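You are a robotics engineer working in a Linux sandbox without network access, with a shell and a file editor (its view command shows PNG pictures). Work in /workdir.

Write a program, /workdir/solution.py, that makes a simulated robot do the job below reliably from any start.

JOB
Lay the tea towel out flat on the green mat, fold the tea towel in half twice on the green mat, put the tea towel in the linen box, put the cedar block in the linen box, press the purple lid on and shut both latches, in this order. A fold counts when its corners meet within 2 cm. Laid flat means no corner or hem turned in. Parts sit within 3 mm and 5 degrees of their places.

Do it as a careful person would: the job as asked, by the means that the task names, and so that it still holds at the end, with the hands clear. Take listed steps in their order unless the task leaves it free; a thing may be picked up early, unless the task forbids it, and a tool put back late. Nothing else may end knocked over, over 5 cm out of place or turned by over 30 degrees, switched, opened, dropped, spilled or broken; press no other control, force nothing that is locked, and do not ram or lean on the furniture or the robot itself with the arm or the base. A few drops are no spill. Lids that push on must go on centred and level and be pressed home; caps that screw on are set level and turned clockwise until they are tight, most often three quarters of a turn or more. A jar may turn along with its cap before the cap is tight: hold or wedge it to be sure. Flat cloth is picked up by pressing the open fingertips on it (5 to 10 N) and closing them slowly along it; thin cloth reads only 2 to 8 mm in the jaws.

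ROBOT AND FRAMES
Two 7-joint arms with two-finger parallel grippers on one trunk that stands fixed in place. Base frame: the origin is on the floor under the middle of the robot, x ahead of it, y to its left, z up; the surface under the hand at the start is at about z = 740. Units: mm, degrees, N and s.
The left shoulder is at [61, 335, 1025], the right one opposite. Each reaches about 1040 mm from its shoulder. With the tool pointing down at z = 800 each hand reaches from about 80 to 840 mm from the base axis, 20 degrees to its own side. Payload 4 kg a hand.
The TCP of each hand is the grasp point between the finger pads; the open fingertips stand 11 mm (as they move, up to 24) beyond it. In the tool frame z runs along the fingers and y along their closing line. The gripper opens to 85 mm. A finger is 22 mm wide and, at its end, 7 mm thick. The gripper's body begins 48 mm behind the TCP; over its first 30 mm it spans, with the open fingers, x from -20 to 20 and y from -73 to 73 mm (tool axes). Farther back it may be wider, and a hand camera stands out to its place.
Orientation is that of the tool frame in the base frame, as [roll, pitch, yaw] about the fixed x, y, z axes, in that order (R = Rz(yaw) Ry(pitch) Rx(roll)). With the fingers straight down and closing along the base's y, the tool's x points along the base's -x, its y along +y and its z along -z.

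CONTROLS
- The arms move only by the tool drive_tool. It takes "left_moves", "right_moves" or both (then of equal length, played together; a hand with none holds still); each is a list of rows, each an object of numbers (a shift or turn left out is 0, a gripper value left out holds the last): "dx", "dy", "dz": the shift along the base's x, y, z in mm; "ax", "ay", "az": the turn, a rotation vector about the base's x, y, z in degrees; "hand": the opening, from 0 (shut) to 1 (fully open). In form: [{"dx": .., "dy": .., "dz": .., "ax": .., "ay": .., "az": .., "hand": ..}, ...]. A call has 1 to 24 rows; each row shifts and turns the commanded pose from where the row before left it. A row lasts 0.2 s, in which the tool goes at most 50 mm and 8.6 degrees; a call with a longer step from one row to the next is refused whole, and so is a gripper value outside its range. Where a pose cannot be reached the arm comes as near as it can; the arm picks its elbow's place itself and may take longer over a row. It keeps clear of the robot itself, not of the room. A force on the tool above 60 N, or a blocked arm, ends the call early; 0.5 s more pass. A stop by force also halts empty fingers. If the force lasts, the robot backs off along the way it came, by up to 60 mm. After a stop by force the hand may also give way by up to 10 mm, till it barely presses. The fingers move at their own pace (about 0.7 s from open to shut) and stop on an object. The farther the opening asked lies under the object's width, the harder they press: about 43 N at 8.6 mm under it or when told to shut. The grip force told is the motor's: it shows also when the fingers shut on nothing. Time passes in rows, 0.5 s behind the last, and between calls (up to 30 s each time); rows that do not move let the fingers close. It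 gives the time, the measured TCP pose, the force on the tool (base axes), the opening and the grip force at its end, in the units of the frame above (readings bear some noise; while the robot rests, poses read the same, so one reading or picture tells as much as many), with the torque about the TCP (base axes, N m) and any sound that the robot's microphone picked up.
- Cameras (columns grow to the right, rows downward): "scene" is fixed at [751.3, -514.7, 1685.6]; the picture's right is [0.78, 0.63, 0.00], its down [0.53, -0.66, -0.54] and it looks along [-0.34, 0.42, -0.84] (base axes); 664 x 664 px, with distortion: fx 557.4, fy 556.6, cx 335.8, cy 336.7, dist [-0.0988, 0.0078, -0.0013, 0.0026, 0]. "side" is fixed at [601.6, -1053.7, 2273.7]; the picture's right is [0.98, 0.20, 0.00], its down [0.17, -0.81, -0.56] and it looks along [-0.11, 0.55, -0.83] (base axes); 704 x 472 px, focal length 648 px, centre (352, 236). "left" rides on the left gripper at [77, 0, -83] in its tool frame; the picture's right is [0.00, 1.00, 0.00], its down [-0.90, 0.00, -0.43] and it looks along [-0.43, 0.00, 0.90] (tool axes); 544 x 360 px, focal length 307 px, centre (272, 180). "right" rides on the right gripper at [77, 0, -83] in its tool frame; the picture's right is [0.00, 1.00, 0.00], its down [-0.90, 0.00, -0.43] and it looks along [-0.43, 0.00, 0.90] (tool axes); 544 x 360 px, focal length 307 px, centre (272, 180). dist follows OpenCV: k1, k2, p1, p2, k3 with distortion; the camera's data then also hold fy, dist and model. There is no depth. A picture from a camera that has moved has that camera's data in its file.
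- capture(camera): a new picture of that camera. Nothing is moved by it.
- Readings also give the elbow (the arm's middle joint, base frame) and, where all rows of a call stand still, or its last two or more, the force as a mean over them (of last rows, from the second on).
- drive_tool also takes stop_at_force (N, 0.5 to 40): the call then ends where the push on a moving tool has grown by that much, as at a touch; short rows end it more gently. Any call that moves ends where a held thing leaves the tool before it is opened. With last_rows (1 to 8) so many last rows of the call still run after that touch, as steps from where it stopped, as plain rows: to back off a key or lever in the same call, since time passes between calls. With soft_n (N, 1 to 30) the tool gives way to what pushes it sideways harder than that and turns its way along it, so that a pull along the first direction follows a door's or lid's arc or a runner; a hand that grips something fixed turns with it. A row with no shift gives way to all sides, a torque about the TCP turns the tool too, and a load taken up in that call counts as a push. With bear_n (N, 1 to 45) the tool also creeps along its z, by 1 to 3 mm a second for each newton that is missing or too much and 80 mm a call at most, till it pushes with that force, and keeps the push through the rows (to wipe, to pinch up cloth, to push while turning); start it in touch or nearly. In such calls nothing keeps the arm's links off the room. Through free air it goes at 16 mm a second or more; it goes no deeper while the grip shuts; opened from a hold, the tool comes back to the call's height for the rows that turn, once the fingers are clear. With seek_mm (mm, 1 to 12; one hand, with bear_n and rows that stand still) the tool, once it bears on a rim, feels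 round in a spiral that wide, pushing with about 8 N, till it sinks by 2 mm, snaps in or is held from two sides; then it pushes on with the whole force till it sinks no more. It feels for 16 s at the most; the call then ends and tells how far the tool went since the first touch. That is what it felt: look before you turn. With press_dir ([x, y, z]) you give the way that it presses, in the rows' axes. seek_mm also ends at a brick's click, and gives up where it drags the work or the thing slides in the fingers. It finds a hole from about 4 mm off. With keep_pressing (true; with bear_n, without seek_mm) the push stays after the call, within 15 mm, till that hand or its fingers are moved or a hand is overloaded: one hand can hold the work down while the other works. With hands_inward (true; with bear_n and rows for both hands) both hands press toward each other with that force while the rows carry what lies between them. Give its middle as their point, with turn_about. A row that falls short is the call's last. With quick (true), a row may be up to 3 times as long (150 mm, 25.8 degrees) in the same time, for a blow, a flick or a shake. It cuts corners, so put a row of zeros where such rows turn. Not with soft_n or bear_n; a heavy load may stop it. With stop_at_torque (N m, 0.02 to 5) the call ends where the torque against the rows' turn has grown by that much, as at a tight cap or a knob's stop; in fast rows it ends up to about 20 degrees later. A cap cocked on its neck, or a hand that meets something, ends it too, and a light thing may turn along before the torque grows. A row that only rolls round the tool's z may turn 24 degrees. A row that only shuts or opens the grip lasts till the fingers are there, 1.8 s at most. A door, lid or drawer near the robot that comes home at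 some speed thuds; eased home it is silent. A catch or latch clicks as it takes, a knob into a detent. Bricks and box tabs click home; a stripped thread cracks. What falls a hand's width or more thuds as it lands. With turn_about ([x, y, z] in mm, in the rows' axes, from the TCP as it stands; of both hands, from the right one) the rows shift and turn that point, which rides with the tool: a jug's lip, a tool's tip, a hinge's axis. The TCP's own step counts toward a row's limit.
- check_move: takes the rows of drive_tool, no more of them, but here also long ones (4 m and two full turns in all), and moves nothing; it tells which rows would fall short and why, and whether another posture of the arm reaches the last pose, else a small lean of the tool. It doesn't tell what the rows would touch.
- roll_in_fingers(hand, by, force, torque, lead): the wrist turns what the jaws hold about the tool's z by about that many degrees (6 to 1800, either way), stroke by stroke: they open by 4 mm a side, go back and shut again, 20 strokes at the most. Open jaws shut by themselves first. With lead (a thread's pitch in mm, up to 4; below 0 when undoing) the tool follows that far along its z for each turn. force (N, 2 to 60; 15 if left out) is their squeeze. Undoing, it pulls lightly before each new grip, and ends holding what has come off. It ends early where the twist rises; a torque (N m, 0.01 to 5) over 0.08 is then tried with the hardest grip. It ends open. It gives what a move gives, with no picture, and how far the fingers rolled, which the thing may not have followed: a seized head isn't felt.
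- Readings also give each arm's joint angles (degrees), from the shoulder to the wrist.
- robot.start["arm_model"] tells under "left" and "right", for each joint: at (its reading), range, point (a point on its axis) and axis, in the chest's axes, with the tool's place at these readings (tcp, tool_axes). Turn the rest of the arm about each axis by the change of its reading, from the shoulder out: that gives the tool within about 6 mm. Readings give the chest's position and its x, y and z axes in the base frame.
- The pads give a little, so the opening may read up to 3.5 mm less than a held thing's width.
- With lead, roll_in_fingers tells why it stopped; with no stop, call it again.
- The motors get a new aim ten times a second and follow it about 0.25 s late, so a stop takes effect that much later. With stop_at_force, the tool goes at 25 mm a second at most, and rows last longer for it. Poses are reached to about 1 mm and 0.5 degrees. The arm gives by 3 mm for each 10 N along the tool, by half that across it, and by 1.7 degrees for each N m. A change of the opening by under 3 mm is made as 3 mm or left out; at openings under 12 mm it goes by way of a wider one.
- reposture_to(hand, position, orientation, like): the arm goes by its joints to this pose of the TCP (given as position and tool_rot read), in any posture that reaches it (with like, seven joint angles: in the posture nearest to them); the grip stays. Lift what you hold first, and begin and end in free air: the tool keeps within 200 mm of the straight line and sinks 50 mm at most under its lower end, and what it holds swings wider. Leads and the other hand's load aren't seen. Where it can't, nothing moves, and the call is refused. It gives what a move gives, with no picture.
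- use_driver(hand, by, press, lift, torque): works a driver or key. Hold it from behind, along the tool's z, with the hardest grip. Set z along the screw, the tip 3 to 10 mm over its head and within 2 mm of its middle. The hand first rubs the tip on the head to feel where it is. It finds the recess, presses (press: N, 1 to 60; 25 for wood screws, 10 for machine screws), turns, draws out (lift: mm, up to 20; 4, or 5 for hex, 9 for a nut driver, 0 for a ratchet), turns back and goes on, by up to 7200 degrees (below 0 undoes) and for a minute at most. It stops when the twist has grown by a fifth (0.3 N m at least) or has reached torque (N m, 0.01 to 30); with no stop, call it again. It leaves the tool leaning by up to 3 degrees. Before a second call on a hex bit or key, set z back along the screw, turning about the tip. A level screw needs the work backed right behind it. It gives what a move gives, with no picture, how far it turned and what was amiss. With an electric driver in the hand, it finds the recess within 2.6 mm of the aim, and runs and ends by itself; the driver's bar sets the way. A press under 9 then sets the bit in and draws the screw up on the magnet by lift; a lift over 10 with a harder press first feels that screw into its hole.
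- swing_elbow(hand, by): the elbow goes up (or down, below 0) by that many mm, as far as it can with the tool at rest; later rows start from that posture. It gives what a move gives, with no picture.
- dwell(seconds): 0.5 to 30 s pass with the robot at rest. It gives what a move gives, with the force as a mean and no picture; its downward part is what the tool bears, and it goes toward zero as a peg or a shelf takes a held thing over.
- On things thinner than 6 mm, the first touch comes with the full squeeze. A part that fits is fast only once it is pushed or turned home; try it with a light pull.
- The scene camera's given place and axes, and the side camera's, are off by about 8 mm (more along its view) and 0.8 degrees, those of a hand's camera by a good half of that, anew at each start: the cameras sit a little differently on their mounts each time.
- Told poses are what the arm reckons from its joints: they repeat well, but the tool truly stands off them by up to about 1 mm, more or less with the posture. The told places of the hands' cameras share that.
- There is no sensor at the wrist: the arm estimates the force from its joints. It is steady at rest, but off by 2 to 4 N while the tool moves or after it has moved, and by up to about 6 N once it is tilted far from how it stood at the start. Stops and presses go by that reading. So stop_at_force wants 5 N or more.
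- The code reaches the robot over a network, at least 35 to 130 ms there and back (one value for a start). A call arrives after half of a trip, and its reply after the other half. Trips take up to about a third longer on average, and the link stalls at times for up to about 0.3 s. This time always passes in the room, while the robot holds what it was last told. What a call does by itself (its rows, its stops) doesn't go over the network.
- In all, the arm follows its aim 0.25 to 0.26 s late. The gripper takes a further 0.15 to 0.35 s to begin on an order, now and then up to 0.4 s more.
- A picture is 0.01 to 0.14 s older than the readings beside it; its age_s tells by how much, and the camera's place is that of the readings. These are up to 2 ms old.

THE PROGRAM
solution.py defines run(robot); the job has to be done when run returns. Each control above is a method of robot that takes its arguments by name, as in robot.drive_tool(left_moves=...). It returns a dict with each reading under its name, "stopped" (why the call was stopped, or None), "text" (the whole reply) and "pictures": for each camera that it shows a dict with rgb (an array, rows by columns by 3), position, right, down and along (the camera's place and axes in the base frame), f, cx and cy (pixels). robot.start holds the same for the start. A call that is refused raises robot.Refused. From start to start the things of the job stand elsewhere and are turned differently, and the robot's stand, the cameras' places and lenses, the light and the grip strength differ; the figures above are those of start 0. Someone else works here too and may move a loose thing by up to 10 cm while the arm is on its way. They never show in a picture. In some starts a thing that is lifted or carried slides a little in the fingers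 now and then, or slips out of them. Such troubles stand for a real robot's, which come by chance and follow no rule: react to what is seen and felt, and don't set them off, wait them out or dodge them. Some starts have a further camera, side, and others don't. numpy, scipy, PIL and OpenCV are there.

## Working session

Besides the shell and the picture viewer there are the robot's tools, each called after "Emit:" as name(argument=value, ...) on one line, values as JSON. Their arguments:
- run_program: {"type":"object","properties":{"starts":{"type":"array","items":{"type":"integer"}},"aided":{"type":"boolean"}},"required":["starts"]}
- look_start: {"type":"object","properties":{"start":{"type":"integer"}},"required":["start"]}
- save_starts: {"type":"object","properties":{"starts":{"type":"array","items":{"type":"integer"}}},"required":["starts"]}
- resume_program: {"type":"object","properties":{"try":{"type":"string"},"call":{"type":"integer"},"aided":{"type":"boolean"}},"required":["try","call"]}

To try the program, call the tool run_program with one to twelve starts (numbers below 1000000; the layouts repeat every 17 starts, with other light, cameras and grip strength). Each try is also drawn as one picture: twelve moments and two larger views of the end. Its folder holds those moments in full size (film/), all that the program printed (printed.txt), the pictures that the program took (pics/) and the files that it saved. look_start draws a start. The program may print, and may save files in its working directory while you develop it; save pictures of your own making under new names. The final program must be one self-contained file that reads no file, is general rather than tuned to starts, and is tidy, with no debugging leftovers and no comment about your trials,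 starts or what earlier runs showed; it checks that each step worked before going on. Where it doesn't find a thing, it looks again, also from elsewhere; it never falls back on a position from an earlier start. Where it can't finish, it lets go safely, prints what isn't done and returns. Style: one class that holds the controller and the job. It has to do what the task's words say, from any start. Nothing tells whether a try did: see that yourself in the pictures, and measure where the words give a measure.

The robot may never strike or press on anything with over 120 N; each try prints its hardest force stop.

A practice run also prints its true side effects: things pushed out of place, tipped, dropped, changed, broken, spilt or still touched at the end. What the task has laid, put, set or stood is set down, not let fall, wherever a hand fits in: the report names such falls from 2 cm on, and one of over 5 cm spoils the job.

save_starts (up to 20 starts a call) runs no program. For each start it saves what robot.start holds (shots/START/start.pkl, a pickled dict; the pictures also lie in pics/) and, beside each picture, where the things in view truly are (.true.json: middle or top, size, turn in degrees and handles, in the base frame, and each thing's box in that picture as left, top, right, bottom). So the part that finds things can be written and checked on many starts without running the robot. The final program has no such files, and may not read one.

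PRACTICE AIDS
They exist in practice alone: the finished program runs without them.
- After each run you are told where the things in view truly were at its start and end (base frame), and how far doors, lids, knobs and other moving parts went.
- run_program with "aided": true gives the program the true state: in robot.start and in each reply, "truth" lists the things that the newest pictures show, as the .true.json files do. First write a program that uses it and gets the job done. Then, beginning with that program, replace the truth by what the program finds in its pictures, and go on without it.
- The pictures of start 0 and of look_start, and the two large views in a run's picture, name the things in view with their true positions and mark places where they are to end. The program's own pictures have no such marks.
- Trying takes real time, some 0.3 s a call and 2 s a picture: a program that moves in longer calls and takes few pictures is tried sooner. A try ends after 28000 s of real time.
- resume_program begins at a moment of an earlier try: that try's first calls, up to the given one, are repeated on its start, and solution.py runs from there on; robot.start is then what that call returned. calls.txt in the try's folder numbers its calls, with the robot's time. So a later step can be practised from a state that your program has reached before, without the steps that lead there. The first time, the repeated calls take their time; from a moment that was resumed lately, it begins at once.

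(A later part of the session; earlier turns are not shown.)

```bash
cd /workdir && cat src/20_eyes.py src/30_mat.py src/40_towelsee.py
```

```text
    # ---------------------------------------------------------------- eyes

    def view_pose(self, hand, point, height, yaw, tilt=0.0):
        """The pose from which the hand's camera, `height` above the point, sees it clear of the fingers."""
        lean = toward(yaw) * (tilt - CAMERA_DIP)
        back = toward(yaw) * height * math.tan(math.radians(10 - tilt))
        camera = np.asarray(point, float) + np.r_[back, height]
        return self.aim(hand, camera - tool_axes(yaw, lean) @ CAMERA_AT, yaw, lean)

    def shoot(self, camera):
        self.last_picture = self.develop(camera, self.robot.capture(camera=camera)['pictures'][camera])
        return self.last_picture

    def develop(self, camera, picture):
        """Adds the tone to a picture, and the mask of the pixels that the fingers leave free."""
        log = np.log(cv2.GaussianBlur(picture['rgb'].astype(np.float32), (0, 0), 0.7) + 4)
        tone = np.dstack([log[..., 0] - log[..., 2], log[..., 1] - (log[..., 0] + log[..., 2]) / 2, log.mean(2)])
        picture = dict(picture, camera=camera, tone=tone, free=np.ones(tone.shape[:2], np.uint8))
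        if camera in SIDE:
            pose, half = self.pose(camera), self.opening(camera) / 2
            axes = tool_axes(pose[3], pose[4:])
            for side in (-1, 1):
                for block in ([(14, -4, 13, finger_length(2 * half) + 2), (15, -4, 16, -20)], [(22, -2, 24, -12), (22, -half, 72 - half, -50)]):
                    corners = [[x, side * (half + y), z] for reach, *ys, z in block for x in (-reach, reach) for y in ys]
                    outline = self.project(picture, pose[:3] + np.array(corners) @ axes.T)
                    cv2.fillConvexPoly(picture['free'], cv2.convexHull(outline.astype(np.int32)), 0)
        if camera not in self.white:
            pale = tone[(np.abs(tone[..., 0]) < 0.25) & (np.abs(tone[..., 1]) < 0.1) & (tone[..., 2] > 4)]
            self.white[camera] = np.median(pale, 0) if len(pale) > 500 else np.array([0, 0, 4.7])
        return picture

    def camera_frame(self, picture):
        """The camera's place and axes, set right by the measured error of its mount."""
        axes = np.column_stack([picture['right'], picture['down'], picture['along']])
        error = self.mount_error.get(picture['camera'], np.zeros(6))
        return picture['position'] + axes @ error[:3], axes @ Rotation.from_rotvec(error[3:], degrees=True).as_matrix()

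    @staticmethod
    def lens(picture):
        matrix = np.array([[picture['f'], 0, picture['cx'] - 0.5],
                           [0, picture.get('fy', picture['f']), picture['cy'] - 0.5], [0, 0, 1]])
        return matrix, np.array(picture.get('dist', np.zeros(5)), float)

    def project(self, picture, points):
        place, axes = self.camera_frame(picture)
        seen = (np.reshape(points, (-1, 3)) - place) @ axes
        x, y = np.clip(seen[:, :2] / np.maximum(seen[:, 2:], 1e-3), -1.5, 1.5).T
        matrix, (k1, k2, p1, p2, k3) = self.lens(picture)
        r2 = x * x + y * y
        gain = 1 + r2 * (k1 + r2 * (k2 + r2 * k3))
        bent = np.column_stack([x * gain + 2 * p1 * x * y + p2 * (r2 + 2 * x * x),
                                y * gain + p1 * (r2 + 2 * y * y) + 2 * p2 * x * y])
        return bent * np.diag(matrix)[:2] + matrix[:2, 2]

    def rays(self, picture, pixels):
        flat = cv2.undistortPoints(np.reshape(pixels, (-1, 1, 2)).astype(float), *self.lens(picture))[:, 0]
        return np.column_stack([flat, np.ones(len(flat))]) @ self.camera_frame(picture)[1].T

    def on_plane(self, picture, pixels, z):
        """Where the rays of the pixels meet the level plane at z."""
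        place, rays = self.camera_frame(picture)[0], self.rays(picture, pixels)
        return (place + rays * ((z - place[2]) / rays[:, 2:]))[:, :2]

    def sample(self, picture, xy, z):
        """The tone at points (an array of rows by columns by 2) of a level plane, and which of them are in view."""
        pixels = self.project(picture, np.dstack([xy, np.full(xy.shape[:2], z)]))
        pixels = pixels.reshape(xy.shape).astype(np.float32)
        tone = cv2.remap(picture['tone'], pixels, None, cv2.INTER_LINEAR, borderMode=cv2.BORDER_REPLICATE)
        seen = cv2.remap(picture['free'], pixels, None, cv2.INTER_NEAREST) > 0
        return tone - self.white[picture['camera']], seen

    @staticmethod
    def grid(middle, half, pitch=1.0):
        """Points of the plane round the middle; the first index runs along x, the second along y."""
        xs, ys = (m + np.arange(-h, h + pitch / 2, pitch) for m, h in zip(middle, half))
        return np.dstack(np.meshgrid(xs, ys, indexing='ij'))

    @staticmethod
    def shows(kind, tone):
        """Which points have the colour of that kind of thing."""
        warm, green, bright = np.moveaxis(tone, -1, 0)
        if kind == 'mat':
            return (green > 0.14) & (warm < 0) & (warm > -0.45)
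        if kind == 'stripe':
            return (warm < -0.4) & (np.abs(green) < 0.15) & (bright > -1.9)
        if kind == 'linen':
            return (warm > 0.04) & (warm < 0.25) & (np.abs(green) < 0.08) & (bright > -1.2)
        if kind == 'lid':
            return (green < -0.085) & (warm < -0.05) & (bright > -1.9)
        if kind == 'purple':
            return (green < -0.3) & (warm < -0.1)
        if kind == 'cedar':
            return (warm > 0.4) & (green < 0.05) & (green > -0.2) & (bright > -1.9)
        return (warm > 0.5) & (green > 0.3)

    @staticmethod
    def blobs(mask, clean=3):
        """The connected parts of a mask, largest first."""
        mask = cv2.morphologyEx(mask.astype(np.uint8), cv2.MORPH_OPEN, np.ones((clean, clean), np.uint8))
        count, labels, stats, _ = cv2.connectedComponentsWithStats(mask)
        return [labels == k for k in sorted(range(1, count), key=lambda k: -stats[k, cv2.CC_STAT_AREA])[:12]]

    @staticmethod
    def rectangle(points):
        """Middle, heading of the long side, and (long, short) size of the tightest rectangle round the points."""
        middle, size, angle = cv2.minAreaRect(points.astype(np.float32))
        return np.array(middle), wrap(angle + 90 * (size[1] > size[0]), 180), np.sort(size)[::-1]

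    def edge_pixels(self, picture, points, normals, z, channel, levels, reach):
        """Pixels on an edge near the points: going along the normals, a channel of the tone passes from
        about levels[0] to about levels[1]. Returns them with the indices of their points."""
        steps = np.arange(-reach - 5, reach + 5.1, 0.5)
        tone, seen = self.sample(picture, points[:, None] + normals[:, None] * steps[:, None], z)
        share = (tone[..., channel] - levels[0]) / (levels[1] - levels[0])
        found, kept = [], []
        for k in np.flatnonzero(seen.all(1)):
            jump = np.convolve(share[k], np.r_[np.ones(8), 0, -np.ones(8)] / 8, 'same')
            at = 10 + int(np.argmax(jump[10:-10]))
            inner, outer = tone[k, at - 10:at - 5], tone[k, at + 6:at + 11]
            if abs(share[k, at - 10:at - 5].mean()) > 0.35 or abs(share[k, at + 6:at + 11].mean() - 1) > 0.35:
                continue
            low, high = self.linear(inner).mean(0), self.linear(outer).mean(0)
            mix = (self.linear(tone[k, at - 6:at + 7]) - low) @ (high - low) / norm(high - low) ** 2
            found.append(points[k] + normals[k] * (steps[at] + 0.5 * (6.5 - np.clip(mix, 0, 1).sum())))
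            kept.append(k)
        found = np.reshape(found, (-1, 2))
        return self.project(picture, np.column_stack([found, np.full(len(found), z)])), np.array(kept, int)

    @staticmethod
    def linear(tone):
        """Red, green and blue of a tone."""
        return np.exp(tone @ np.array([[0.5, 0, -0.5], [-1 / 3, 2 / 3, -1 / 3], [1, 1, 1]]))

    # ---------------------------------------------------------------- the mat, and the cameras' mounts

    def on_mat(self, x, y, z=0.0):
        """The place that lies at x, y from the mat's middle, along its sides, and z over it."""
        return np.r_[self.mat[:2] + turn2(self.mat[2]) @ [x, y], MAT_Z + z]

    def mat_coordinates(self, xy):
        return (np.asarray(xy)[..., :2] - self.mat[:2]) @ turn2(self.mat[2])

    def spot_mat(self, pictures):
        xy = self.grid((500, 0), (400, 600), 4)
        green = np.zeros(xy.shape[:2], bool)
        for picture in pictures:
            tone, seen = self.sample(picture, xy, MAT_Z)
            green |= self.shows('mat', tone) & seen
        for blob in self.blobs(green)[:1]:
            middle, angle, size = self.rectangle(xy[blob])
            if np.all(np.abs(size[::-1] - MAT_SIZE) < 60):
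                return np.r_[middle, wrap(angle - 90, 180)]
        return None

    def find_mat(self):
        pictures = [self.develop(camera, picture) for camera, picture in self.robot.start['pictures'].items()]
        self.mat = self.spot_mat(pictures)
        self.first_pictures = pictures
        for hand in SIDE:
            if self.now[hand + '_joint angles'][6] < 0:
                self.unwind(hand, self.aim(hand, [400, SIDE[hand] * 430, TABLE_Z + 270], SIDE[hand] * 180))
        for x in (420, 320, 540):
            if self.mat is None:
                self.travel({hand: self.view_pose(hand, [x, side * 220, MAT_Z], 440, 180) for hand, side in SIDE.items()})
                self.mat = self.spot_mat([self.shoot(hand) for hand in SIDE])
        if self.mat is None:
            raise Unfinished('the green mat was not found')

    def calibrate(self):
        """Looks at the mat's edges from several sides and fits its place and the errors of both camera mounts."""
        pictures = []
        for x, y, height, yaw, tilt in ((50, 210, 330, 30, 25), (0, 190, 300, 95, 0), (0, 240, 420, 180, 0),
                                        (0, 170, 260, 250, 25)):
            self.travel({hand: self.view_pose(hand, self.on_mat(x, side * y), height, side * yaw, tilt)
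                         for hand, side in SIDE.items()}, opening=0)
            pictures += [self.shoot(hand) for hand in SIDE]
        for reach in (30, 8, 4):
            self.fit_mat(pictures, reach)
        for hand in SIDE:
            ring = self.mat_edge(12)[0][None]
            samples = [self.sample(picture, ring, TABLE_Z) for picture in pictures if picture['camera'] == hand]
            self.white[hand] = self.white[hand] + np.median(np.vstack([tone[seen] for tone, seen in samples]), 0)

    def mat_edge(self, outside=0.0):
        """Points round the mat, their outward normals, and the same normals in the mat's axes."""
        points, normals = [], []
        for normal in np.array([[1, 0], [-1, 0], [0, 1], [0, -1]]):
            across = np.abs(normal[::-1])
            for place in np.arange(12 - across @ self.mat_size / 2, across @ self.mat_size / 2 - 12, 10):
                points.append(normal * (self.mat_size / 2 + outside) + across * place)
                normals.append(normal)
        turn = turn2(self.mat[2]).T
        return self.mat[:2] + np.array(points) @ turn, np.array(normals) @ turn, np.array(normals)

    def fit_mat(self, pictures, reach):
        points, normals, sides = self.mat_edge()
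        edges = [(picture, *self.edge_pixels(picture, points, normals, MAT_Z, 1, (0.27, 0), reach))
                 for picture in pictures]
        edges = [edge for edge in edges if len(edge[2])]
        if sum(len(kept) for _, _, kept in edges) < 100:
            raise Unfinished("the mat's edges do not show")

        def misses(guess):
            self.mat, self.mat_size = guess[:3], guess[3:5]
            self.mount_error = dict(zip(SIDE, guess[5:].reshape(2, 6)))
            off = [((self.mat_coordinates(self.on_plane(picture, pixels, MAT_Z)) - sides[kept] * self.mat_size / 2)
                    * sides[kept]).sum(1) for picture, pixels, kept in edges]
            return np.concatenate(off + [self.mat_size - MAT_SIZE, guess[5:] * np.tile(np.repeat([0.3, 3], 3), 2)])

        first = np.r_[self.mat, self.mat_size, *(self.mount_error.get(hand, np.zeros(6)) for hand in SIDE)]
        self.misfit = misses(least_squares(misses, first, loss='soft_l1', x_scale='jac').x)

    # ---------------------------------------------------------------- seeing the towel

    def over_mat(self, xy, margin=0.0):
        return np.all(np.abs(self.mat_coordinates(xy)) < self.mat_size / 2 - margin, axis=-1)

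    def see_towel(self, picture, middle, half, z=MAT_Z + 2):
        """The towel in a picture, as a dict of its maps, outline, area, tips and bare corners; None if it isn't there."""
        xy = self.grid(middle, half)
        tone, seen = self.sample(picture, xy, z)
        stripe = self.shows('stripe', tone) & seen
        pale = np.abs(tone[..., 1] + 0.015) < 0.135
        cloth = np.where(self.over_mat(xy, 4), pale, self.shows('linen', cv2.GaussianBlur(tone, (0, 0), 1.2)) | stripe) & seen
        cloth = cv2.morphologyEx(cloth.astype(np.uint8), cv2.MORPH_CLOSE, cv2.getStructuringElement(cv2.MORPH_ELLIPSE, (9, 9)))
        parts = [part for part in self.blobs(cloth) if part.sum() > 3000 and (part & stripe).sum() > 150]
        if not parts:
            return None
        cloth = ndimage.binary_fill_holes(parts[0])
        outline = max(cv2.findContours(cloth.astype(np.uint8), cv2.RETR_EXTERNAL, cv2.CHAIN_APPROX_NONE)[0], key=len)[:, 0, ::-1]
        seen[[0, -1]] = seen[:, [0, -1]] = False
        to_stripe = ndimage.distance_transform_edt(~ndimage.binary_opening(stripe & cloth, np.ones((2, 2))))
        towel = dict(xy=xy, tone=tone, cloth=cloth, area=float(cloth.sum()), middle=xy[cloth].mean(0), outline=xy[tuple(outline.T)],
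                     to_stripe=to_stripe[tuple(outline.T)], hidden=ndimage.distance_transform_edt(seen)[tuple(outline.T)] < 4)
        towel['tips'] = self.tips(towel)
        towel['corners'] = self.see_corners(picture, middle, half, z)
        return towel

    def tips(self, towel):
        """The sharp points of the outline, best first. Each has its place, the way into the cloth
        and a score that is high where it looks like a corner: white, at a hem's width from the stripes."""
        line = ndimage.gaussian_filter1d(towel['outline'], 1.5, axis=0, mode='wrap')
        run = np.r_[0, np.cumsum(np.linalg.norm(np.diff(line, axis=0, append=line[:1]), axis=1))]

        def along(distance):
            return np.column_stack([np.interp(run[:-1] + distance, run[:-1], line[:, k], period=run[-1]) for k in (0, 1)])

        ahead, behind = along(24) - line, along(-24) - line
        turning = np.sign(np.sum(line[:, 0] * np.roll(line[:, 1], -1) - line[:, 1] * np.roll(line[:, 0], -1)))
        angle = np.degrees(turning * (np.arctan2(*behind.T[::-1]) - np.arctan2(*ahead.T[::-1]))) % 360
        sharpest = (angle == ndimage.minimum_filter1d(angle, 31, mode='wrap')) & (angle < 148) & ~towel['hidden']
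        found = []
        for k in np.flatnonzero(sharpest):
            score = np.interp(angle[k], (100, 140), (1, 0)) * np.interp(towel['to_stripe'][k], (5, 20, 33, 50), (0.3, 1, 1, 0.1))
            found.append(dict(place=line[k], inward=unit(unit(ahead[k]) + unit(behind[k])), score=score))
        return sorted(found, key=lambda tip: -tip['score'])

    def see_corners(self, picture, middle, half, z):
        """The corners that lie flat and bare, best first. Each has its place, the ways of its long and its short
        edge, and a score. They are told by their pattern: a square of linen, and the stripes that end beside it."""
        xy = self.grid(middle, half)
        tone, seen = self.sample(picture, xy, z)
        warm, green = tone[..., 0], tone[..., 1]
        to_stripe = ndimage.distance_transform_edt(~ndimage.binary_opening(self.shows('stripe', tone) & seen, np.ones((2, 2))))
        maps = np.dstack([np.clip(warm, -0.04, 0.13), np.clip((-warm - np.abs(green)) / 0.45, 0, 1), seen])
        maps = cv2.GaussianBlur(maps.astype(np.float32), (0, 0), 1.3)

        def match(places, angle, turn):
            def mean(longs, shorts):
                offsets = np.array([toward(angle) * u + toward(angle + turn) * v for u in longs for v in shorts])
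                at = (places[:, None] + offsets - xy[0, 0])[..., ::-1].astype(np.float32)
                return cv2.remap(maps, at, None, cv2.INTER_LINEAR).mean(1).T

            hem, bars = (4, 10, 16, 22), (29, 41, 45, 49)
            strips = np.array([[mean([depth], hem), mean(hem, [depth])] for depth in (11, 3, -3, -11)])
            steps = (strips[:2, :, 0].min(0) - strips[2:, :, 0].max(0)) * (strips[2, :, 2] > 0.9)
            stripes = mean(bars, (5, 11, 17))[1] - mean(bars[:3], [-8])[1] - 2 * mean((8, 19), (5, 17))[1]
            return (8 * steps.min(0) + 2 * steps.mean(0)) * np.maximum(stripes, 0) / (1 + self.over_mat(places, -5))

        def best_fits(places, angles, turns):
            ways = list(itertools.product(angles, turns))
            scores = np.array([match(places, *way) for way in ways])
            return scores.max(0), [ways[k] for k in scores.argmax(0)]

        places, found = xy[::3, ::3][np.abs(to_stripe[::3, ::3] - 28) < 10], []
        if len(places):
            scores, ways = best_fits(places, range(0, 360, 10), (90, -90))
            while scores.max() > 0.12 and len(found) < 5:
                k = scores.argmax()
                near = self.grid(places[k], (3, 3), 0.5).reshape(-1, 2)
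                fine, fine_ways = best_fits(near, ways[k][0] + np.arange(-8, 9, 2), ways[k][1:])
                angle, turn = fine_ways[fine.argmax()]
                found.append(dict(place=near[fine.argmax()], long=toward(angle), short=toward(angle + turn), score=fine.max()))
                scores[np.linalg.norm(places - places[k], axis=1) < 25] = 0
        return sorted((corner for corner in found if corner['score'] > 0.2), key=lambda corner: -corner['score'])

    def middle_line(self, towel, near, angle, reach=120):
        """A point on the thin line that runs through `near` or close by, and the line's heading."""
        warm = np.clip(towel['tone'][..., 0], -0.4, 0.2)
        depth = ((cv2.GaussianBlur(warm, (0, 0), 4) - warm) * ndimage.binary_erosion(towel['cloth'], iterations=6)).astype(np.float32)

        def strength(shift, turn):
            points = near + np.array([[x, shift] for x in range(-reach, reach + 1, 3)]) @ turn2(angle + turn).T
            return ndimage.map_coordinates(depth, (points - towel['xy'][0, 0]).T, order=1).sum()

        shift, turn = max(itertools.product(np.arange(-15, 15.1, 0.5), np.arange(-8, 8.1, 0.5)), key=lambda fit: strength(*fit))
        return near + toward(angle + turn + 90) * shift, angle + turn

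    @staticmethod
    def cloth_ends(towel, point, angle):
        """Where a line through the point leaves the cloth, backward and forward."""
        points = point + np.arange(-300, 300, 0.5)[:, None] * toward(angle)
        inside = points[ndimage.map_coordinates(towel['cloth'].astype(float), (points - towel['xy'][0, 0]).T, order=1) > 0.5]
        return inside[[0, -1]] if len(inside) else np.array([point, point])

    def spot_towel(self, picture, near=None):
        """The middle of the blue stripes that lie between pale cloth, or None."""
        xy = self.grid(self.mat[:2] + [150, 0], (380, 520), 2) if near is None else self.grid(near[:2], (220, 220), 2)
        tone, seen = self.sample(picture, xy, TABLE_Z + 20)
        pale = (np.abs(tone[..., 0]) < 0.2) & (np.abs(tone[..., 1]) < 0.08) & (tone[..., 2] > -1) & seen
        between = ndimage.binary_closing(pale, np.ones((5, 5)), iterations=6)
        stripes = self.shows('stripe', tone) & between
        votes = cv2.GaussianBlur(stripes.astype(np.float32), (0, 0), 35)
        if votes.max() < 0.012:
            return None
        points = xy[stripes & (np.linalg.norm(xy - xy[np.unravel_index(votes.argmax(), votes.shape)], axis=-1) < 210)]
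        return np.percentile(points, [5, 95], axis=0).mean(0)
```

```bash
cd /workdir && cat src/50_cloth.py src/52_spread.py
```

```text
    # ---------------------------------------------------------------- handling cloth

    def plan_pinch(self, hand, xy, closing, swing=0.0, slants=(0, 15, -15, 30, -30)):
        """The pose at which the open fingertips stand round xy and close along the heading `closing`, with room in
        the wrist to turn on by `swing`, or None. It leans only across that line, so that both fingers touch."""
        if self.beside_box_wall(xy):
            return None
        z = (MAT_Z if self.over_mat(xy) else TABLE_Z) + 2
        plans = []
        for slant, quarter in itertools.product(slants, (90, -90)):
            yaw = closing + slant + quarter
            wound = max(abs(self.winding(hand, xy, yaw) + turn) for turn in (0, swing))
            lean = self.least_lean(hand, np.r_[xy, z + 30], toward(yaw), 24)
            if lean is not None and wound < 160:
                tip = np.r_[xy + unit(lean) * min(6, norm(lean)), z + 0.19 * norm(lean)]
                plans.append((abs(slant) + norm(lean) + 0.05 * wound, self.at_tip(hand, tip, yaw, lean, PINCH_WIDTH)))
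        return min(plans, key=lambda plan: plan[0])[1] if plans else None

    def beside_box_wall(self, xy):
        """Whether a hand that comes down there would push the box."""
        box = self.places['box']
        return abs(np.max(np.abs((xy - box[:2]) @ turn2(box[2])) - np.array(BOX_SIZE) / 2)) < 48

    def plan_corner(self, hand, corner, goal):
        """The pose that pinches a corner, closing along its long edge, and the yaw with which the hand
        then has that edge run along the heading `goal`; None if the hand can't do that."""
        swing = wrap(goal - heading(corner['long']))
        pose = self.plan_pinch(hand, corner['place'] + corner['long'] * 27 + corner['short'] * 12, heading(corner['long']), swing)
        return None if pose is None else (pose, pose[3] + swing)

    def plan_tip(self, hand, tip, goal):
        """The same for a bunched tip, taken between the fingers; `goal` is the heading for the way into the cloth."""
        swing = wrap(goal - heading(tip['inward']))
        pose = self.plan_pinch(hand, tip['place'] + tip['inward'] * 24, heading(tip['inward']) + 90, swing)
        return None if pose is None else (pose, pose[3] + swing)

    def hover(self, poses):
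        """Takes the hands, opened for a pinch, over their poses."""
        self.send({hand: self.above(hand, pose, 105) for hand, pose in poses.items()}, opening=PINCH_WIDTH)

    def corners_below(self, hand, place, half):
        return self.see_corners(self.shoot(hand), place, (half, half), MAT_Z + 2 * self.over_mat(place))

    @staticmethod
    def same_corner(corner, found, within):
        """The one of the corners found that lies like the given one, or None."""
        return next((new for new in found if norm(new['place'] - corner['place']) < within
                     and min(new['long'] @ corner['long'], new['short'] @ corner['short']) > 0.7), None)

    def corner_again(self, hand, corner, within):
        """The same corner as the hovering hand sees it now, or else as it was seen before."""
        return self.same_corner(corner, self.corners_below(hand, corner['place'], within + 60), within) or corner

    def press(self, hands, force, rows=7):
        self.drive({hand: [{}] * rows for hand in hands}, bear_n=force, press_dir=[0, 0, -1])

    def shut(self, hands):
        """Waits till the shutting fingers squeeze."""
        for _ in range(5):
            if min(self.now[hand + '_gripper_force'] for hand in hands) < 15:
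                self.drive({hand: [{'hand': 0}] for hand in hands})

    def pinch(self, poses):
        """Presses the open fingertips on the cloth, shuts them slowly along it and lifts them a little;
        tells whether all hands hold it."""
        self.move({hand: shifted(pose, dz=6) for hand, pose in poses.items()}, opening=PINCH_WIDTH, step=25)
        self.press(poses, 7)
        widths = [*np.arange(PINCH_WIDTH, 12, -6), 0]
        rows = [{'dx': 0.3 * (-1) ** k, 'dz': finger_length(b) - finger_length(a), 'hand': float(b / 85)}
                for k, (a, b) in enumerate(zip(widths, widths[1:]))]
        self.drive({hand: rows + [{}] * 3 for hand in poses})
        self.shut(poses)
        self.trace('pinched', poses)
        self.lift(poses, 15, step=8)
        self.trace('lifted', poses)
        return all(map(self.holds_cloth, poses))

    def pinch_firmly(self, poses, inward):
        """Pinches; a hand that comes up empty tries again, farther along its way into the cloth."""
        for depth in (0, 7, 14):
            if self.pinch({hand: shifted(pose, *inward[hand] * depth) for hand, pose in poses.items()}):
                return True
            poses = {hand: pose for hand, pose in poses.items() if not self.holds_cloth(hand)}
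            self.lift(poses, 10)
            self.grip(poses, PINCH_WIDTH)
        return False

    def plan_sweep(self, hand, edge, inward, layers, stance):
        """Poses, each with its opening, in which the inner finger rests on so many layers of cloth while the outer
        one slides over the mat and gathers their edge. The hand has about the yaw of `stance`, and that part of
        its lean which lies along the edge. It rises later than the shutting fingers lengthen, since they may lag."""
        width, rise = SWEEPS[layers]
        yaw = stance[0] + wrap(heading(inward) + 90 - stance[0], 180)
        along = toward(yaw)
        across = self.least_lean(hand, np.r_[edge + inward * 15, MAT_Z + 24], along, 24, along * (along @ stance[1:]))
        if across is None:
            raise Unfinished("the towel's edge is out of reach")
        way = []
        for opening in (*np.arange(width, 12, -6), 0):
            half, tilt = max(opening, 6) / 2, min(rise / (max(opening, 14) + 7), 0.095)
            tip = np.r_[edge + inward * (width - 4 - half), MAT_Z + 3 + (half + 7) * tilt + 0.19 * norm(across)]
            way.append((self.at_tip(hand, tip, yaw, across + inward * math.degrees(tilt), min(width, opening + 12)), opening))
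        return way

    def sweep(self, ways):
        """Moves hands and fingers through such ways."""
        self.drive({hand: [dict(self.row(a, b), hand=float(opening / 85)) for (a, _), (b, opening) in zip(way, way[1:])] + [{}] * 3
                    for hand, way in ways.items()})
        for hand, way in ways.items():
            if abs(self.opening(hand) - way[-1][1]) > 13:
                self.grip([hand], way[-1][1])

    def gather_edge(self, edges, inward, layers):
        """Sweeps up the edge over which the hands hover, and lifts it. Where a layer is seen to stay on the mat,
        they set the edge back and, unless it is a thick one, sweep again. Tells whether all layers came."""
        for depth in (0, 4, -3) if layers < 4 else (0,):
            ways = {hand: self.plan_sweep(hand, edge + inward[hand] * depth, inward[hand], layers, self.pose(hand)[3:])
                    for hand, edge in edges.items()}

            def through(steps):
                return {hand: [shifted(way[-1][0], *inward[hand] * on, z) for on, z in steps] for hand, way in ways.items()}

            self.move({hand: shifted(way[0][0], dz=15) for hand, way in ways.items()}, opening=SWEEPS[layers][0], step=25)
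            self.move({hand: shifted(way[0][0], dz=-3) for hand, way in ways.items()}, step=6)
            self.press(ways, 11, 5)
            self.trace('pressed', ways)
            self.sweep(ways)
            self.shut(ways)
            self.trace('swept', ways)
            self.travel(through([(10, 28), (32, 58)]), step=14)
            if all([self.holds_cloth(hand) and not (layers > 1 and self.layer_left(hand, edge, inward[hand]))
                    for hand, edge in edges.items()]):
                return True
            self.say('LAYER LEFT', [self.opening(hand) for hand in SIDE])
            self.move(through([(10, 28), (0, 3)]), step=14)
            self.sweep({hand: way[::-1] for hand, way in ways.items()})
            self.peek('back')
        return False

    def layer_left(self, hand, edge, inward):
        """Whether cloth still lies where the lifted edge was."""
        xy = edge + self.grid((23, 0), (18, 70)) @ turn2(heading(inward)).T
        tone, seen = self.sample(self.shoot(hand), xy, MAT_Z + 5)
        covered = np.sum(seen & ~self.shows('mat', tone) & self.over_mat(xy, 5))
        self.say('covered', hand, covered)
        return covered > (150 if hand == 'left' else 500)

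    def unroll_hem(self, outward, length):
        """Lets go of a hem that lies rolled on top. The fingers open ahead only, and the rear one strokes the roll outward."""
        self.grip(SIDE, 13)
        steps = [(5, 22), (5, 30)] + [((length - 10) / 4, 30)] * 4
        self.drive({hand: [{'dx': float(outward[0] * on), 'dy': float(outward[1] * on), 'dz': -0.5, 'hand': width / 85}
                           for on, width in steps] for hand in SIDE})
        self.peek('sprung')
        self.move({hand: self.above(hand, self.pose(hand), 110) for hand in SIDE}, step=25)

    def holds_cloth(self, hand):
        return 0.6 < self.opening(hand) < (24 if self.now[hand + '_gripper_force'] > 2 else 10)

    def span(self):
        return norm(self.pose('left')[:2] - self.pose('right')[:2])

    def draw_taut(self, longest):
        """Moves the hands apart till the cloth between them pulls, and returns their span."""
        way = unit(self.pose('left')[:2] - self.pose('right')[:2]) * max(1.0, longest - self.span()) / 2
        self.move({hand: shifted(self.pose(hand), *(side * way)) for hand, side in SIDE.items()}, step=4, stop_at_force=4)
        self.trace('taut')
        return self.span()

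    def holding(self, hand, tip, yaw, lean=0.0):
        """The pose that has the shut fingertips at `tip`, with the wrist wound to that yaw, and as near to
        that lean as the arm's reach allows."""
        lean = self.least_lean(hand, np.add(tip, [0, 0, finger_length(0)]), base=lean)
        if lean is None:
            raise Unfinished('a place is out of reach')
        return np.r_[tip - finger_length(0) * tool_axes(yaw, lean)[:, 2], yaw, lean]

    def stations(self, yaws, line, course, origin, splay=None):
        """The poses of hands that carry cloth along a course. A station is x, y, z from the origin (an x, y and
        heading); the left fingertips stand off it by half of `line`, the right ones by as much the other way.
        With `splay`, the wrists lean apart by so many degrees."""
        line = turn2(origin[2]) @ line
        return {hand: [self.holding(hand, np.r_[origin[:2] + turn2(origin[2]) @ [x, y] + SIDE[hand] * line / 2, MAT_Z + z],
                                    yaw, -SIDE[hand] * unit(line) * splay[hand] if splay else 0.0)
                       for x, y, z in course] for hand, yaw in yaws.items()}

    def follow(self, ways, step):
        """Carries cloth through poses; hands that fall short go on from where they are. Tells whether they came
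        to the end with the cloth."""
        for _ in range(4):
            arrived = self.move(ways, step=step)
            if arrived or not all(map(self.holds_cloth, ways)):
                break
            hand, way = next(iter(ways.items()))
            place = self.pose(hand)[:3]
            detours = [norm(place - a[:3]) + norm(place - b[:3]) - norm(a[:3] - b[:3]) for a, b in zip(way, way[1:])]
            ahead = int(np.argmin(detours)) + 1 if detours and min(detours) < 15 else 0
            ways = {hand: way[ahead:] for hand, way in ways.items()}
        return arrived and all(map(self.holds_cloth, ways))

    def carry(self, yaws, line, course, step=35):
        """Carries cloth along a course over the mat."""
        return self.follow(self.stations(yaws, line, course, self.mat), step)

    def release(self, hands, width=24):
        self.grip(hands, width)
        self.move({hand: self.above(hand, self.pose(hand), 90) for hand in hands}, step=25)

    def put_down(self):
        """Sets down on the mat whatever cloth the hands hold, and takes them away."""
        hands = [hand for hand in SIDE if self.holds_cloth(hand)]
        self.say('put down', hands)
        if len(hands) == 1 and self.pose(hands[0])[2] > MAT_Z + 70:
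            hand, side = hands[0], SIDE[hands[0]]
            self.send({other(hand): self.rest_pose(other(hand))})
            self.carry({hand: self.pose(hand)[3]}, (0, 0), [(0, -side * 60, self.pose(hand)[2] - MAT_Z - 24), (0, side * 150, 25)])
        elif hands:
            self.travel({hand: shifted(self.pose(hand), dz=min(0.0, MAT_Z + 50 - self.pose(hand)[2])) for hand in hands})
        self.release(hands or list(SIDE), PINCH_WIDTH)

    # ---------------------------------------------------------------- laying the towel out

    def spread_towel(self, towel):
        """Works on the towel till it is seen to lie flat on the mat, and returns its frame."""
        turns, tried = 0, set()
        for _ in range(40):
            frame = towel and self.towel_frame(towel)
            square = frame and frame['share'] > 0.95 and not frame['cut']
            smooth = square and frame['share'] > 0.99 and frame['dent'] < 8 and frame['lack'] < (13 if 'pull' in tried else 9)
            if smooth and self.over_mat(frame['places'], 2).all():
                lenient = turns > 3 or turns % 2 and self.unfurlings == 1
                if self.lies_down('right', frame['corners'][2], 7.5 if lenient else 3.5) and self.lies_down('left', frame['corners'][1], 9):
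                    self.say('STEP FLAT')
                    return frame
                tried.add('pull')
            if towel is None or towel['area'] < 12000:
                self.fetch_towel()
            elif self.tired(): pass
            elif frame and frame['share'] > 0.96 and frame['cut'] and 'iron' not in tried:
                self.iron_corners(frame['cut'])
                tried.add('iron')
            elif square and frame['dent'] < 10 and frame['lack'] < 20 and 'pull' not in tried:
                self.pull_edge(frame)
                tried.add('pull')
            elif frame and (turns == 0 or turns < 6 and norm(frame['places'][0] - frame['places'][3]) > TOWEL_SIZE[0] - 22):
                self.turn_over(frame)
                turns, tried = turns + 1, set()
            elif self.is_stacked(towel) and 'shake' not in tried:
                self.shake_out(towel)
                tried.add('shake')
            else:
                self.unfurl_from(towel['corners'] + towel['tips'])
                turns, tried = 0, set()
            towel = self.look_at_mat()
        raise Unfinished('the tea towel is not laid flat')

    def look_at_mat(self):
        self.go({'left': self.view_pose('left', self.on_mat(-34, 0), 500, 180)}, opening=85)
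        return self.see_towel(self.shoot('left'), self.mat[:2], (230, 290))

    def fetch_towel(self):
        """Finds the towel where it lies off the mat, and starts on it."""
        heap = self.find('tea towel', self.spot_towel, 400, 180)
< truncated lines 264-266 >
... -30), (50, 30))
            self.unfurl_from([dict(place=place + [0, 24], inward=toward(-90))])
            return
        corners = self.see_corners(self.last_picture, heap, (190, 210), TABLE_Z + 2)
        if not corners:
            corners = self.see_corners(self.look_at('left', heap + [0, 90], 280, 150), heap, (190, 210), TABLE_Z + 2)
        corners.sort(key=lambda corner: -corner['score'] - corner['place'][1] / 500)
        self.say('heap', heap, [(np.round(c['place']).tolist(), round(float(c['score']), 2)) for c in corners])
        self.unfurl_from(corners + [dict(place=heap + toward(way) * 55, inward=-toward(way)) for way in (180, 135)])

    def is_stacked(self, towel):
        """Whether the towel lies in a small pile of layers."""
        return towel['area'] < 0.33 * np.prod(TOWEL_SIZE) and not towel['hidden'].any()

    def shake_out(self, towel):
        """Lifts a pile by its top layer, so that the towel falls open, and draws it out over the mat."""
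        pose = self.plan_pinch('left', towel['middle'], self.mat[2])
        self.say('SHAKE', towel['middle'])
        if pose is None:
            return
        self.send({'right': self.rest_pose('right')})
        self.hover({'left': pose})
        if self.pinch({'left': pose}):
            self.move({'left': self.above('left', self.pose('left'), 140)}, step=25)
            self.carry({'left': pose[3]}, (0, 0), [(20, 100, 420), (20, 180, 420), (20, 170, 350), (20, -160, 30)])
        self.put_down()

    def plan_start(self, end):
        """The hand for a corner or a tip by which the towel is first lifted, and its plan; None if neither can take it."""
        first = 'left' if self.mat_coordinates(end['place'])[1] > -90 else 'right'
        for hand in (first, other(first)):
            along = self.mat[2] - SIDE[hand] * 90
            plan = self.plan_corner(hand, end, along) if 'long' in end else self.plan_tip(hand, end, along + 35)
            if plan:
                return hand, *plan
        return None

    def unfurl_from(self, ends):
        """Takes the towel by the first of these corners and tips that a hand can reach, and unfurls it. A corner has
        to show again from close by; else those that do show from there come first."""
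        for _ in range(10):
            if not ends:
                return
            end, *ends = ends
            plan = self.plan_start(end)
            if plan and 'long' in end:
                self.send({other(plan[0]): self.rest_pose(other(plan[0]))})
                self.hover({plan[0]: plan[1]})
                found = self.corners_below(plan[0], end['place'], 190)
                corner = self.same_corner(end, found, 130) or (end if 'close' in end else None)
                self.say('corner', end['place'], heading(end['long']), corner and corner['place'])
                if corner is None:
                    ends = [dict(new, close=True) for new in found if new['score'] > 0.3] + ends
                end, plan = corner, corner and self.plan_start(corner)
            if plan:
                hand, pose, yaw = plan
                twist = np.sign(wrap(heading(end['short']) - heading(end['long']))) if 'long' in end else 1
                self.send({other(hand): self.rest_pose(other(hand))})
                self.hover({hand: pose})
                if not (self.pinch_firmly({hand: pose}, {hand: unit(pose[:2] - end['place'])}) and self.unfurl(hand, yaw, twist)):
                    self.put_down()
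                return

    def unfurl(self, hand, yaw, twist):
        """With one corner in the hand, the other hand takes the opposite corner from the end of the towel's train.
        Laid down by that diagonal, the towel shows the corner at the end of the long edge, and is laid flat by that
        edge. `twist` is 1 where the corner's short edge runs to the left of its long one, else -1."""
        self.unfurlings += 1
        side, helper = SIDE[hand], other(hand)
        along, trail = self.mat[2] - side * 90, side * twist
        yaws = {hand: yaw - 35 * twist}
        self.move({hand: self.above(hand, self.pose(hand), 140)}, step=25)
        train = [(60, -side * 60, 420), (20, -side * 150, 500), (20, -side * 115, 470), (20, side * 280, 190)]
        if not (self.holds_cloth(hand) and self.carry(yaws, (0, 0), train)):
            return False
        self.trace('train')

        towel = self.look_beside(helper, self.on_mat(30, -side * 20))
        if towel is None:
            return False
        cloth = towel['xy'][towel['cloth']]
        end = cloth[np.argmax(cloth @ toward(along))]
        near, far = (cloth[np.linalg.norm(cloth - end, axis=1) < reach].mean(0) for reach in (35, 70))
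        inward = unit(far - end)
        plan = self.plan_tip(helper, dict(place=near - inward * 22, inward=inward), along + 180)
        if plan is None or norm(near - self.pose(hand)[:2]) < 200:
            return False
        self.hover({helper: plan[0]})
        if not self.pinch_firmly({helper: plan[0]}, {helper: inward}):
            return False
        yaws[helper] = plan[1]
        if not self.carry(yaws, (0, min(self.span(), 380)), [(20, 70 * side, 230), (trail * -150, 20, 290)]):
            return False
        line = (0, self.draw_taut(440) - 6)
        self.peek('diagonal')
        if not self.carry(yaws, line, [(trail * x, 20, z) for x, z in ((-170, 270), (-145, 225), (-40, 145), (70, 65), (135, 25))]):
            return False
        self.release([helper], PINCH_WIDTH)

        expected = self.on_mat(trail * -10, 20 - side * (280 - line[1] / 2))
        towel = self.look_beside(helper, expected)
        ends = [] if towel is None else [corner for corner in towel['corners'] if corner['long'] @ toward(along) < -0.4] + towel['tips']
        ends = [end for end in ends if 280 < norm(end['place'] - self.pose(hand)[:2]) < 400 and norm(end['place'] - expected[:2]) < 130]
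        self.say('ends', expected, [(np.round(e['place']).tolist(), 'long' in e) for e in ends])
        plan = self.plan_end(helper, ends[0], along + 180, trail) if ends else None
        if plan is None:
            return False
        self.hover({helper: plan[0]})
        if 'long' in ends[0]:
            plan = self.plan_corner(helper, self.corner_again(helper, ends[0], 40), along + 180) or plan
        if not self.pinch_firmly({helper: plan[0]}, {helper: unit(plan[0][:2] - ends[0]['place'])}):
            return False
        self.move({hand: self.above(hand, self.pose(hand), 70) for hand in SIDE}, step=25)
        return self.lay_out({hand: yaw, helper: plan[1]}, 290, 350, 263)

    def look_beside(self, hand, place):
        """Looks at the mat round a place while the other hand goes on holding the towel."""
        self.send({hand: self.view_pose(hand, np.r_[place[:2], MAT_Z], 320, SIDE[hand] * 180)}, opening={hand: 85})
        return self.see_towel(self.shoot(hand), place[:2], (170, 230))

    def plan_end(self, hand, end, goal, trail):
        """Plans the pinch of a corner or a tip at the end of a long edge, which is to run along the heading `goal`."""
        if 'long' in end:
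            return self.plan_corner(hand, end, goal)
        return self.plan_tip(hand, end, goal + 45 * trail * SIDE[hand])

    def lay_out(self, yaws, slack, taut, drop):
        """Hangs the towel by its long edge, `drop` long, over the mat's near side, draws that edge taut and drags
        the towel down toward the far side. Tells whether the hands held it to the end."""
        if not self.carry(yaws, (0, min(self.span() - 8, slack)), [(x, 0, drop + 55) for x in (-90, -150)]):
            return False
        line = (0, self.draw_taut(taut) - 3)
        if not (self.carry(yaws, line, [(-195, 0, drop + 37), (-172, 0, drop + 3), (drop - 171, 0, 44)])
                and self.carry(yaws, line, [(drop - 149, 0, 24), (drop - 140, 0, 8)], step=12)):
            return False
        self.unroll_hem(toward(self.mat[2]), 282 - drop if drop < 250 else 20)
        return True

    def turn_over(self, frame):
        """Takes a towel that lies about open by its near edge and lays it out the other side up."""
        ends = dict(left=frame['corners'][0], right=frame['corners'][3])
        self.say('TURN', -1, [(np.round(e['place']).tolist(), round(float(e['score']), 2)) for e in ends.values()])
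        yaws = {hand: side * 90 + self.mat[2] for hand, side in SIDE.items()}
        self.hover({hand: self.plan_sweep(hand, end['place'] + end['long'] * 12, end['short'], 1, (yaws[hand], 0, 0))[0][0]
                    for hand, end in ends.items()})
        ends = {hand: self.corner_again(hand, end, 15) for hand, end in ends.items()}
        edges = {hand: end['place'] + end['long'] * 12 for hand, end in ends.items()}
        self.say('KIND', 3)
        if not (self.gather_edge(edges, {hand: end['short'] for hand, end in ends.items()}, 1) and self.lay_out(yaws, 355, 380, 235)):
            self.put_down()

    def towel_frame(self, towel):
        """For a towel that lies about open on the mat: its corners (near left, far left, far right, near right),
        with a score of 0 for those that don't lie bare, and how far the outline is drawn in between them."""
        outline = towel['outline'][~towel['hidden']]
        _, angle, size = self.rectangle(outline)
        axes = turn2(wrap(angle - 90, 180)).T
        if towel['area'] < 0.7 * np.prod(TOWEL_SIZE) or np.abs(size - TOWEL_SIZE).max() > 70:
            return None
        corners = []
        for signs in np.array([[-1, 1], [1, 1], [1, -1], [-1, -1]]):
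            short, long = -signs[:, None] * axes
            tip, place = self.square_corner(outline, long, short)
            corner = dict(place=place, long=long, short=short, score=0)
            corners.append(next((bare for bare in towel['corners'] if norm(bare['place'] - tip) < 9 and bare['long'] @ long > 0.7), corner))
        places = np.array([corner['place'] for corner in corners])
        dent = max(cv2.pointPolygonTest(places.astype(np.float32), tuple(map(float, point)), True) for point in outline[::4])
        lack = np.max(np.tile(TOWEL_SIZE[::-1], 2) - np.linalg.norm(places - np.roll(places, -1, 0), axis=1))
        share = towel['area'] / np.prod(TOWEL_SIZE)
        corners = [dict(corner, gap=np.linalg.norm(outline - corner['place'], axis=1).min()) for corner in corners]
        cut = [corner for corner in corners if corner['gap'] > 4.6]
        self.say('frame', np.round(places).tolist(), 'dent', dent, 'lack', lack, 'bare', np.array([c['score'] for c in corners]) * 10, 'share', share * 100, 'gaps', np.array([c['gap'] for c in corners]))
        return dict(corners=corners, places=places, towel=towel, share=share, dent=dent, lack=lack, cut=cut)

    @staticmethod
    def square_corner(outline, long, short):
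        """The tip of an outline from which its edges run these two ways, and the place where those edges meet."""
        tip = outline[np.argmin(outline @ (long + short))]
        near = outline[np.linalg.norm(outline - tip, axis=1) < 26]
        return tip, (near @ short).min() * short + (near @ long).min() * long

    def lies_down(self, hand, corner, limit):
        """Whether a far corner does not stand up. Seen aslant from outside, a standing corner is missing from the
        outline by more than the limit."""
        self.send({hand: self.aim(hand, np.r_[corner['place'] - corner['short'] * 25, MAT_Z + 90], heading(corner['short']))}, opening=85)
        close = self.see_towel(self.shoot(hand), corner['place'] + 30 * (corner['long'] + corner['short']), (65, 65))
        if close is None:
            return False
        place = self.square_corner(close['outline'], corner['long'], corner['short'])[1]
        self.say('STAND short', hand, np.linalg.norm(close['outline'] - place, axis=1).min(), place - corner['place'], limit)
        return np.linalg.norm(close['outline'] - place, axis=1).min() < limit

    def iron_corners(self, corners):
        """Strokes corners that stand up or lie turned over on top outward with the shut fingertips, and presses them down."""
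        for corner in corners:
            out = -unit(corner['long'] + corner['short'])
            hand = 'left' if self.mat_coordinates(corner['place'])[1] > 0 else 'right'
            yaw = SIDE[hand] * 180 + wrap(heading(out) + 90, 180)
            reach = 2 * min(corner['gap'], 30) + 20
            way = [self.holding(hand, np.r_[corner['place'] - out * inset, MAT_Z + z], yaw) for inset, z in ((reach, 50), (reach, 5), (7, 5))]
            self.say('IRON', hand, corner['place'], corner['gap'])
            self.go({hand: way[0]}, opening={hand: 0})
            self.move({hand: way[1]}, step=20)
            self.move({hand: way[2]}, step=8)
            self.press([hand], 6, 3)
            self.lift([hand], 60, step=30)

    def pull_edge(self, frame):
        """Draws wrinkles out: the shut fingertips press on the long edge that lags more behind its place,
        each where its half of that edge lags most, and slide it there."""
        places, out = self.mat_coordinates(frame['places']), TOWEL_SIZE[1] / 2 + 10
        ends = dict(left=places[:2, 1].min(), right=places[2:, 1].max())
        plans = []
        for way in (1, -1):
            spots = {}
            for hand, side in SIDE.items():
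                edge = [(self.mat_coordinates(self.cloth_ends(frame['towel'], self.on_mat(0, ends[hand] - side * inset)[:2], self.mat[2])[int(way > 0)]), bonus)
                        for inset, bonus in ((15, 0), (45, 2), (80, 4), (110, 1))]
                spots[hand] = min(edge, key=lambda spot: way * spot[0][0] - spot[1])[0]
            plans.append((sum(out - way * x for x, _ in spots.values()), way, spots))
        _, way, spots = max(plans, key=lambda plan: plan[0])
        middle = places[:, 1].mean()
        spare = np.clip(TOWEL_SIZE[0] - np.ptp(places[[1, 2] if way > 0 else [0, 3], 1]), 0, 30)
        poses = {hand: self.holding(hand, self.on_mat(x - way * 9, y, 9), SIDE[hand] * 270) for hand, (x, y) in spots.items()}
        shifts = {hand: turn2(self.mat[2]) @ [way * max(4, out - way * x), np.clip(middle, -10, 10) - middle + SIDE[hand] * spare / 2]
                  for hand, (x, y) in spots.items()}
        self.say('PULL', way, *spots.values(), *shifts.values())
        self.slide(poses, shifts)

    def slide(self, poses, shifts):
        """Presses the shut fingertips on the cloth, and moves them on by the shifts."""
        self.send({hand: self.above(hand, pose, 60) for hand, pose in poses.items()}, opening=0)
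        self.move(poses, step=25)
        self.press(poses, 5)
        self.trace('pressed')
        count = math.ceil(max(map(norm, shifts.values())) / 8)
        self.drive({hand: [{'dx': float(dx) / count, 'dy': float(dy) / count}] * count + [{}] for hand, (dx, dy) in shifts.items()},
                   bear_n=5, press_dir=[0, 0, -1])
        self.trace('pulled')
        self.lift(poses, 60, step=30)
```

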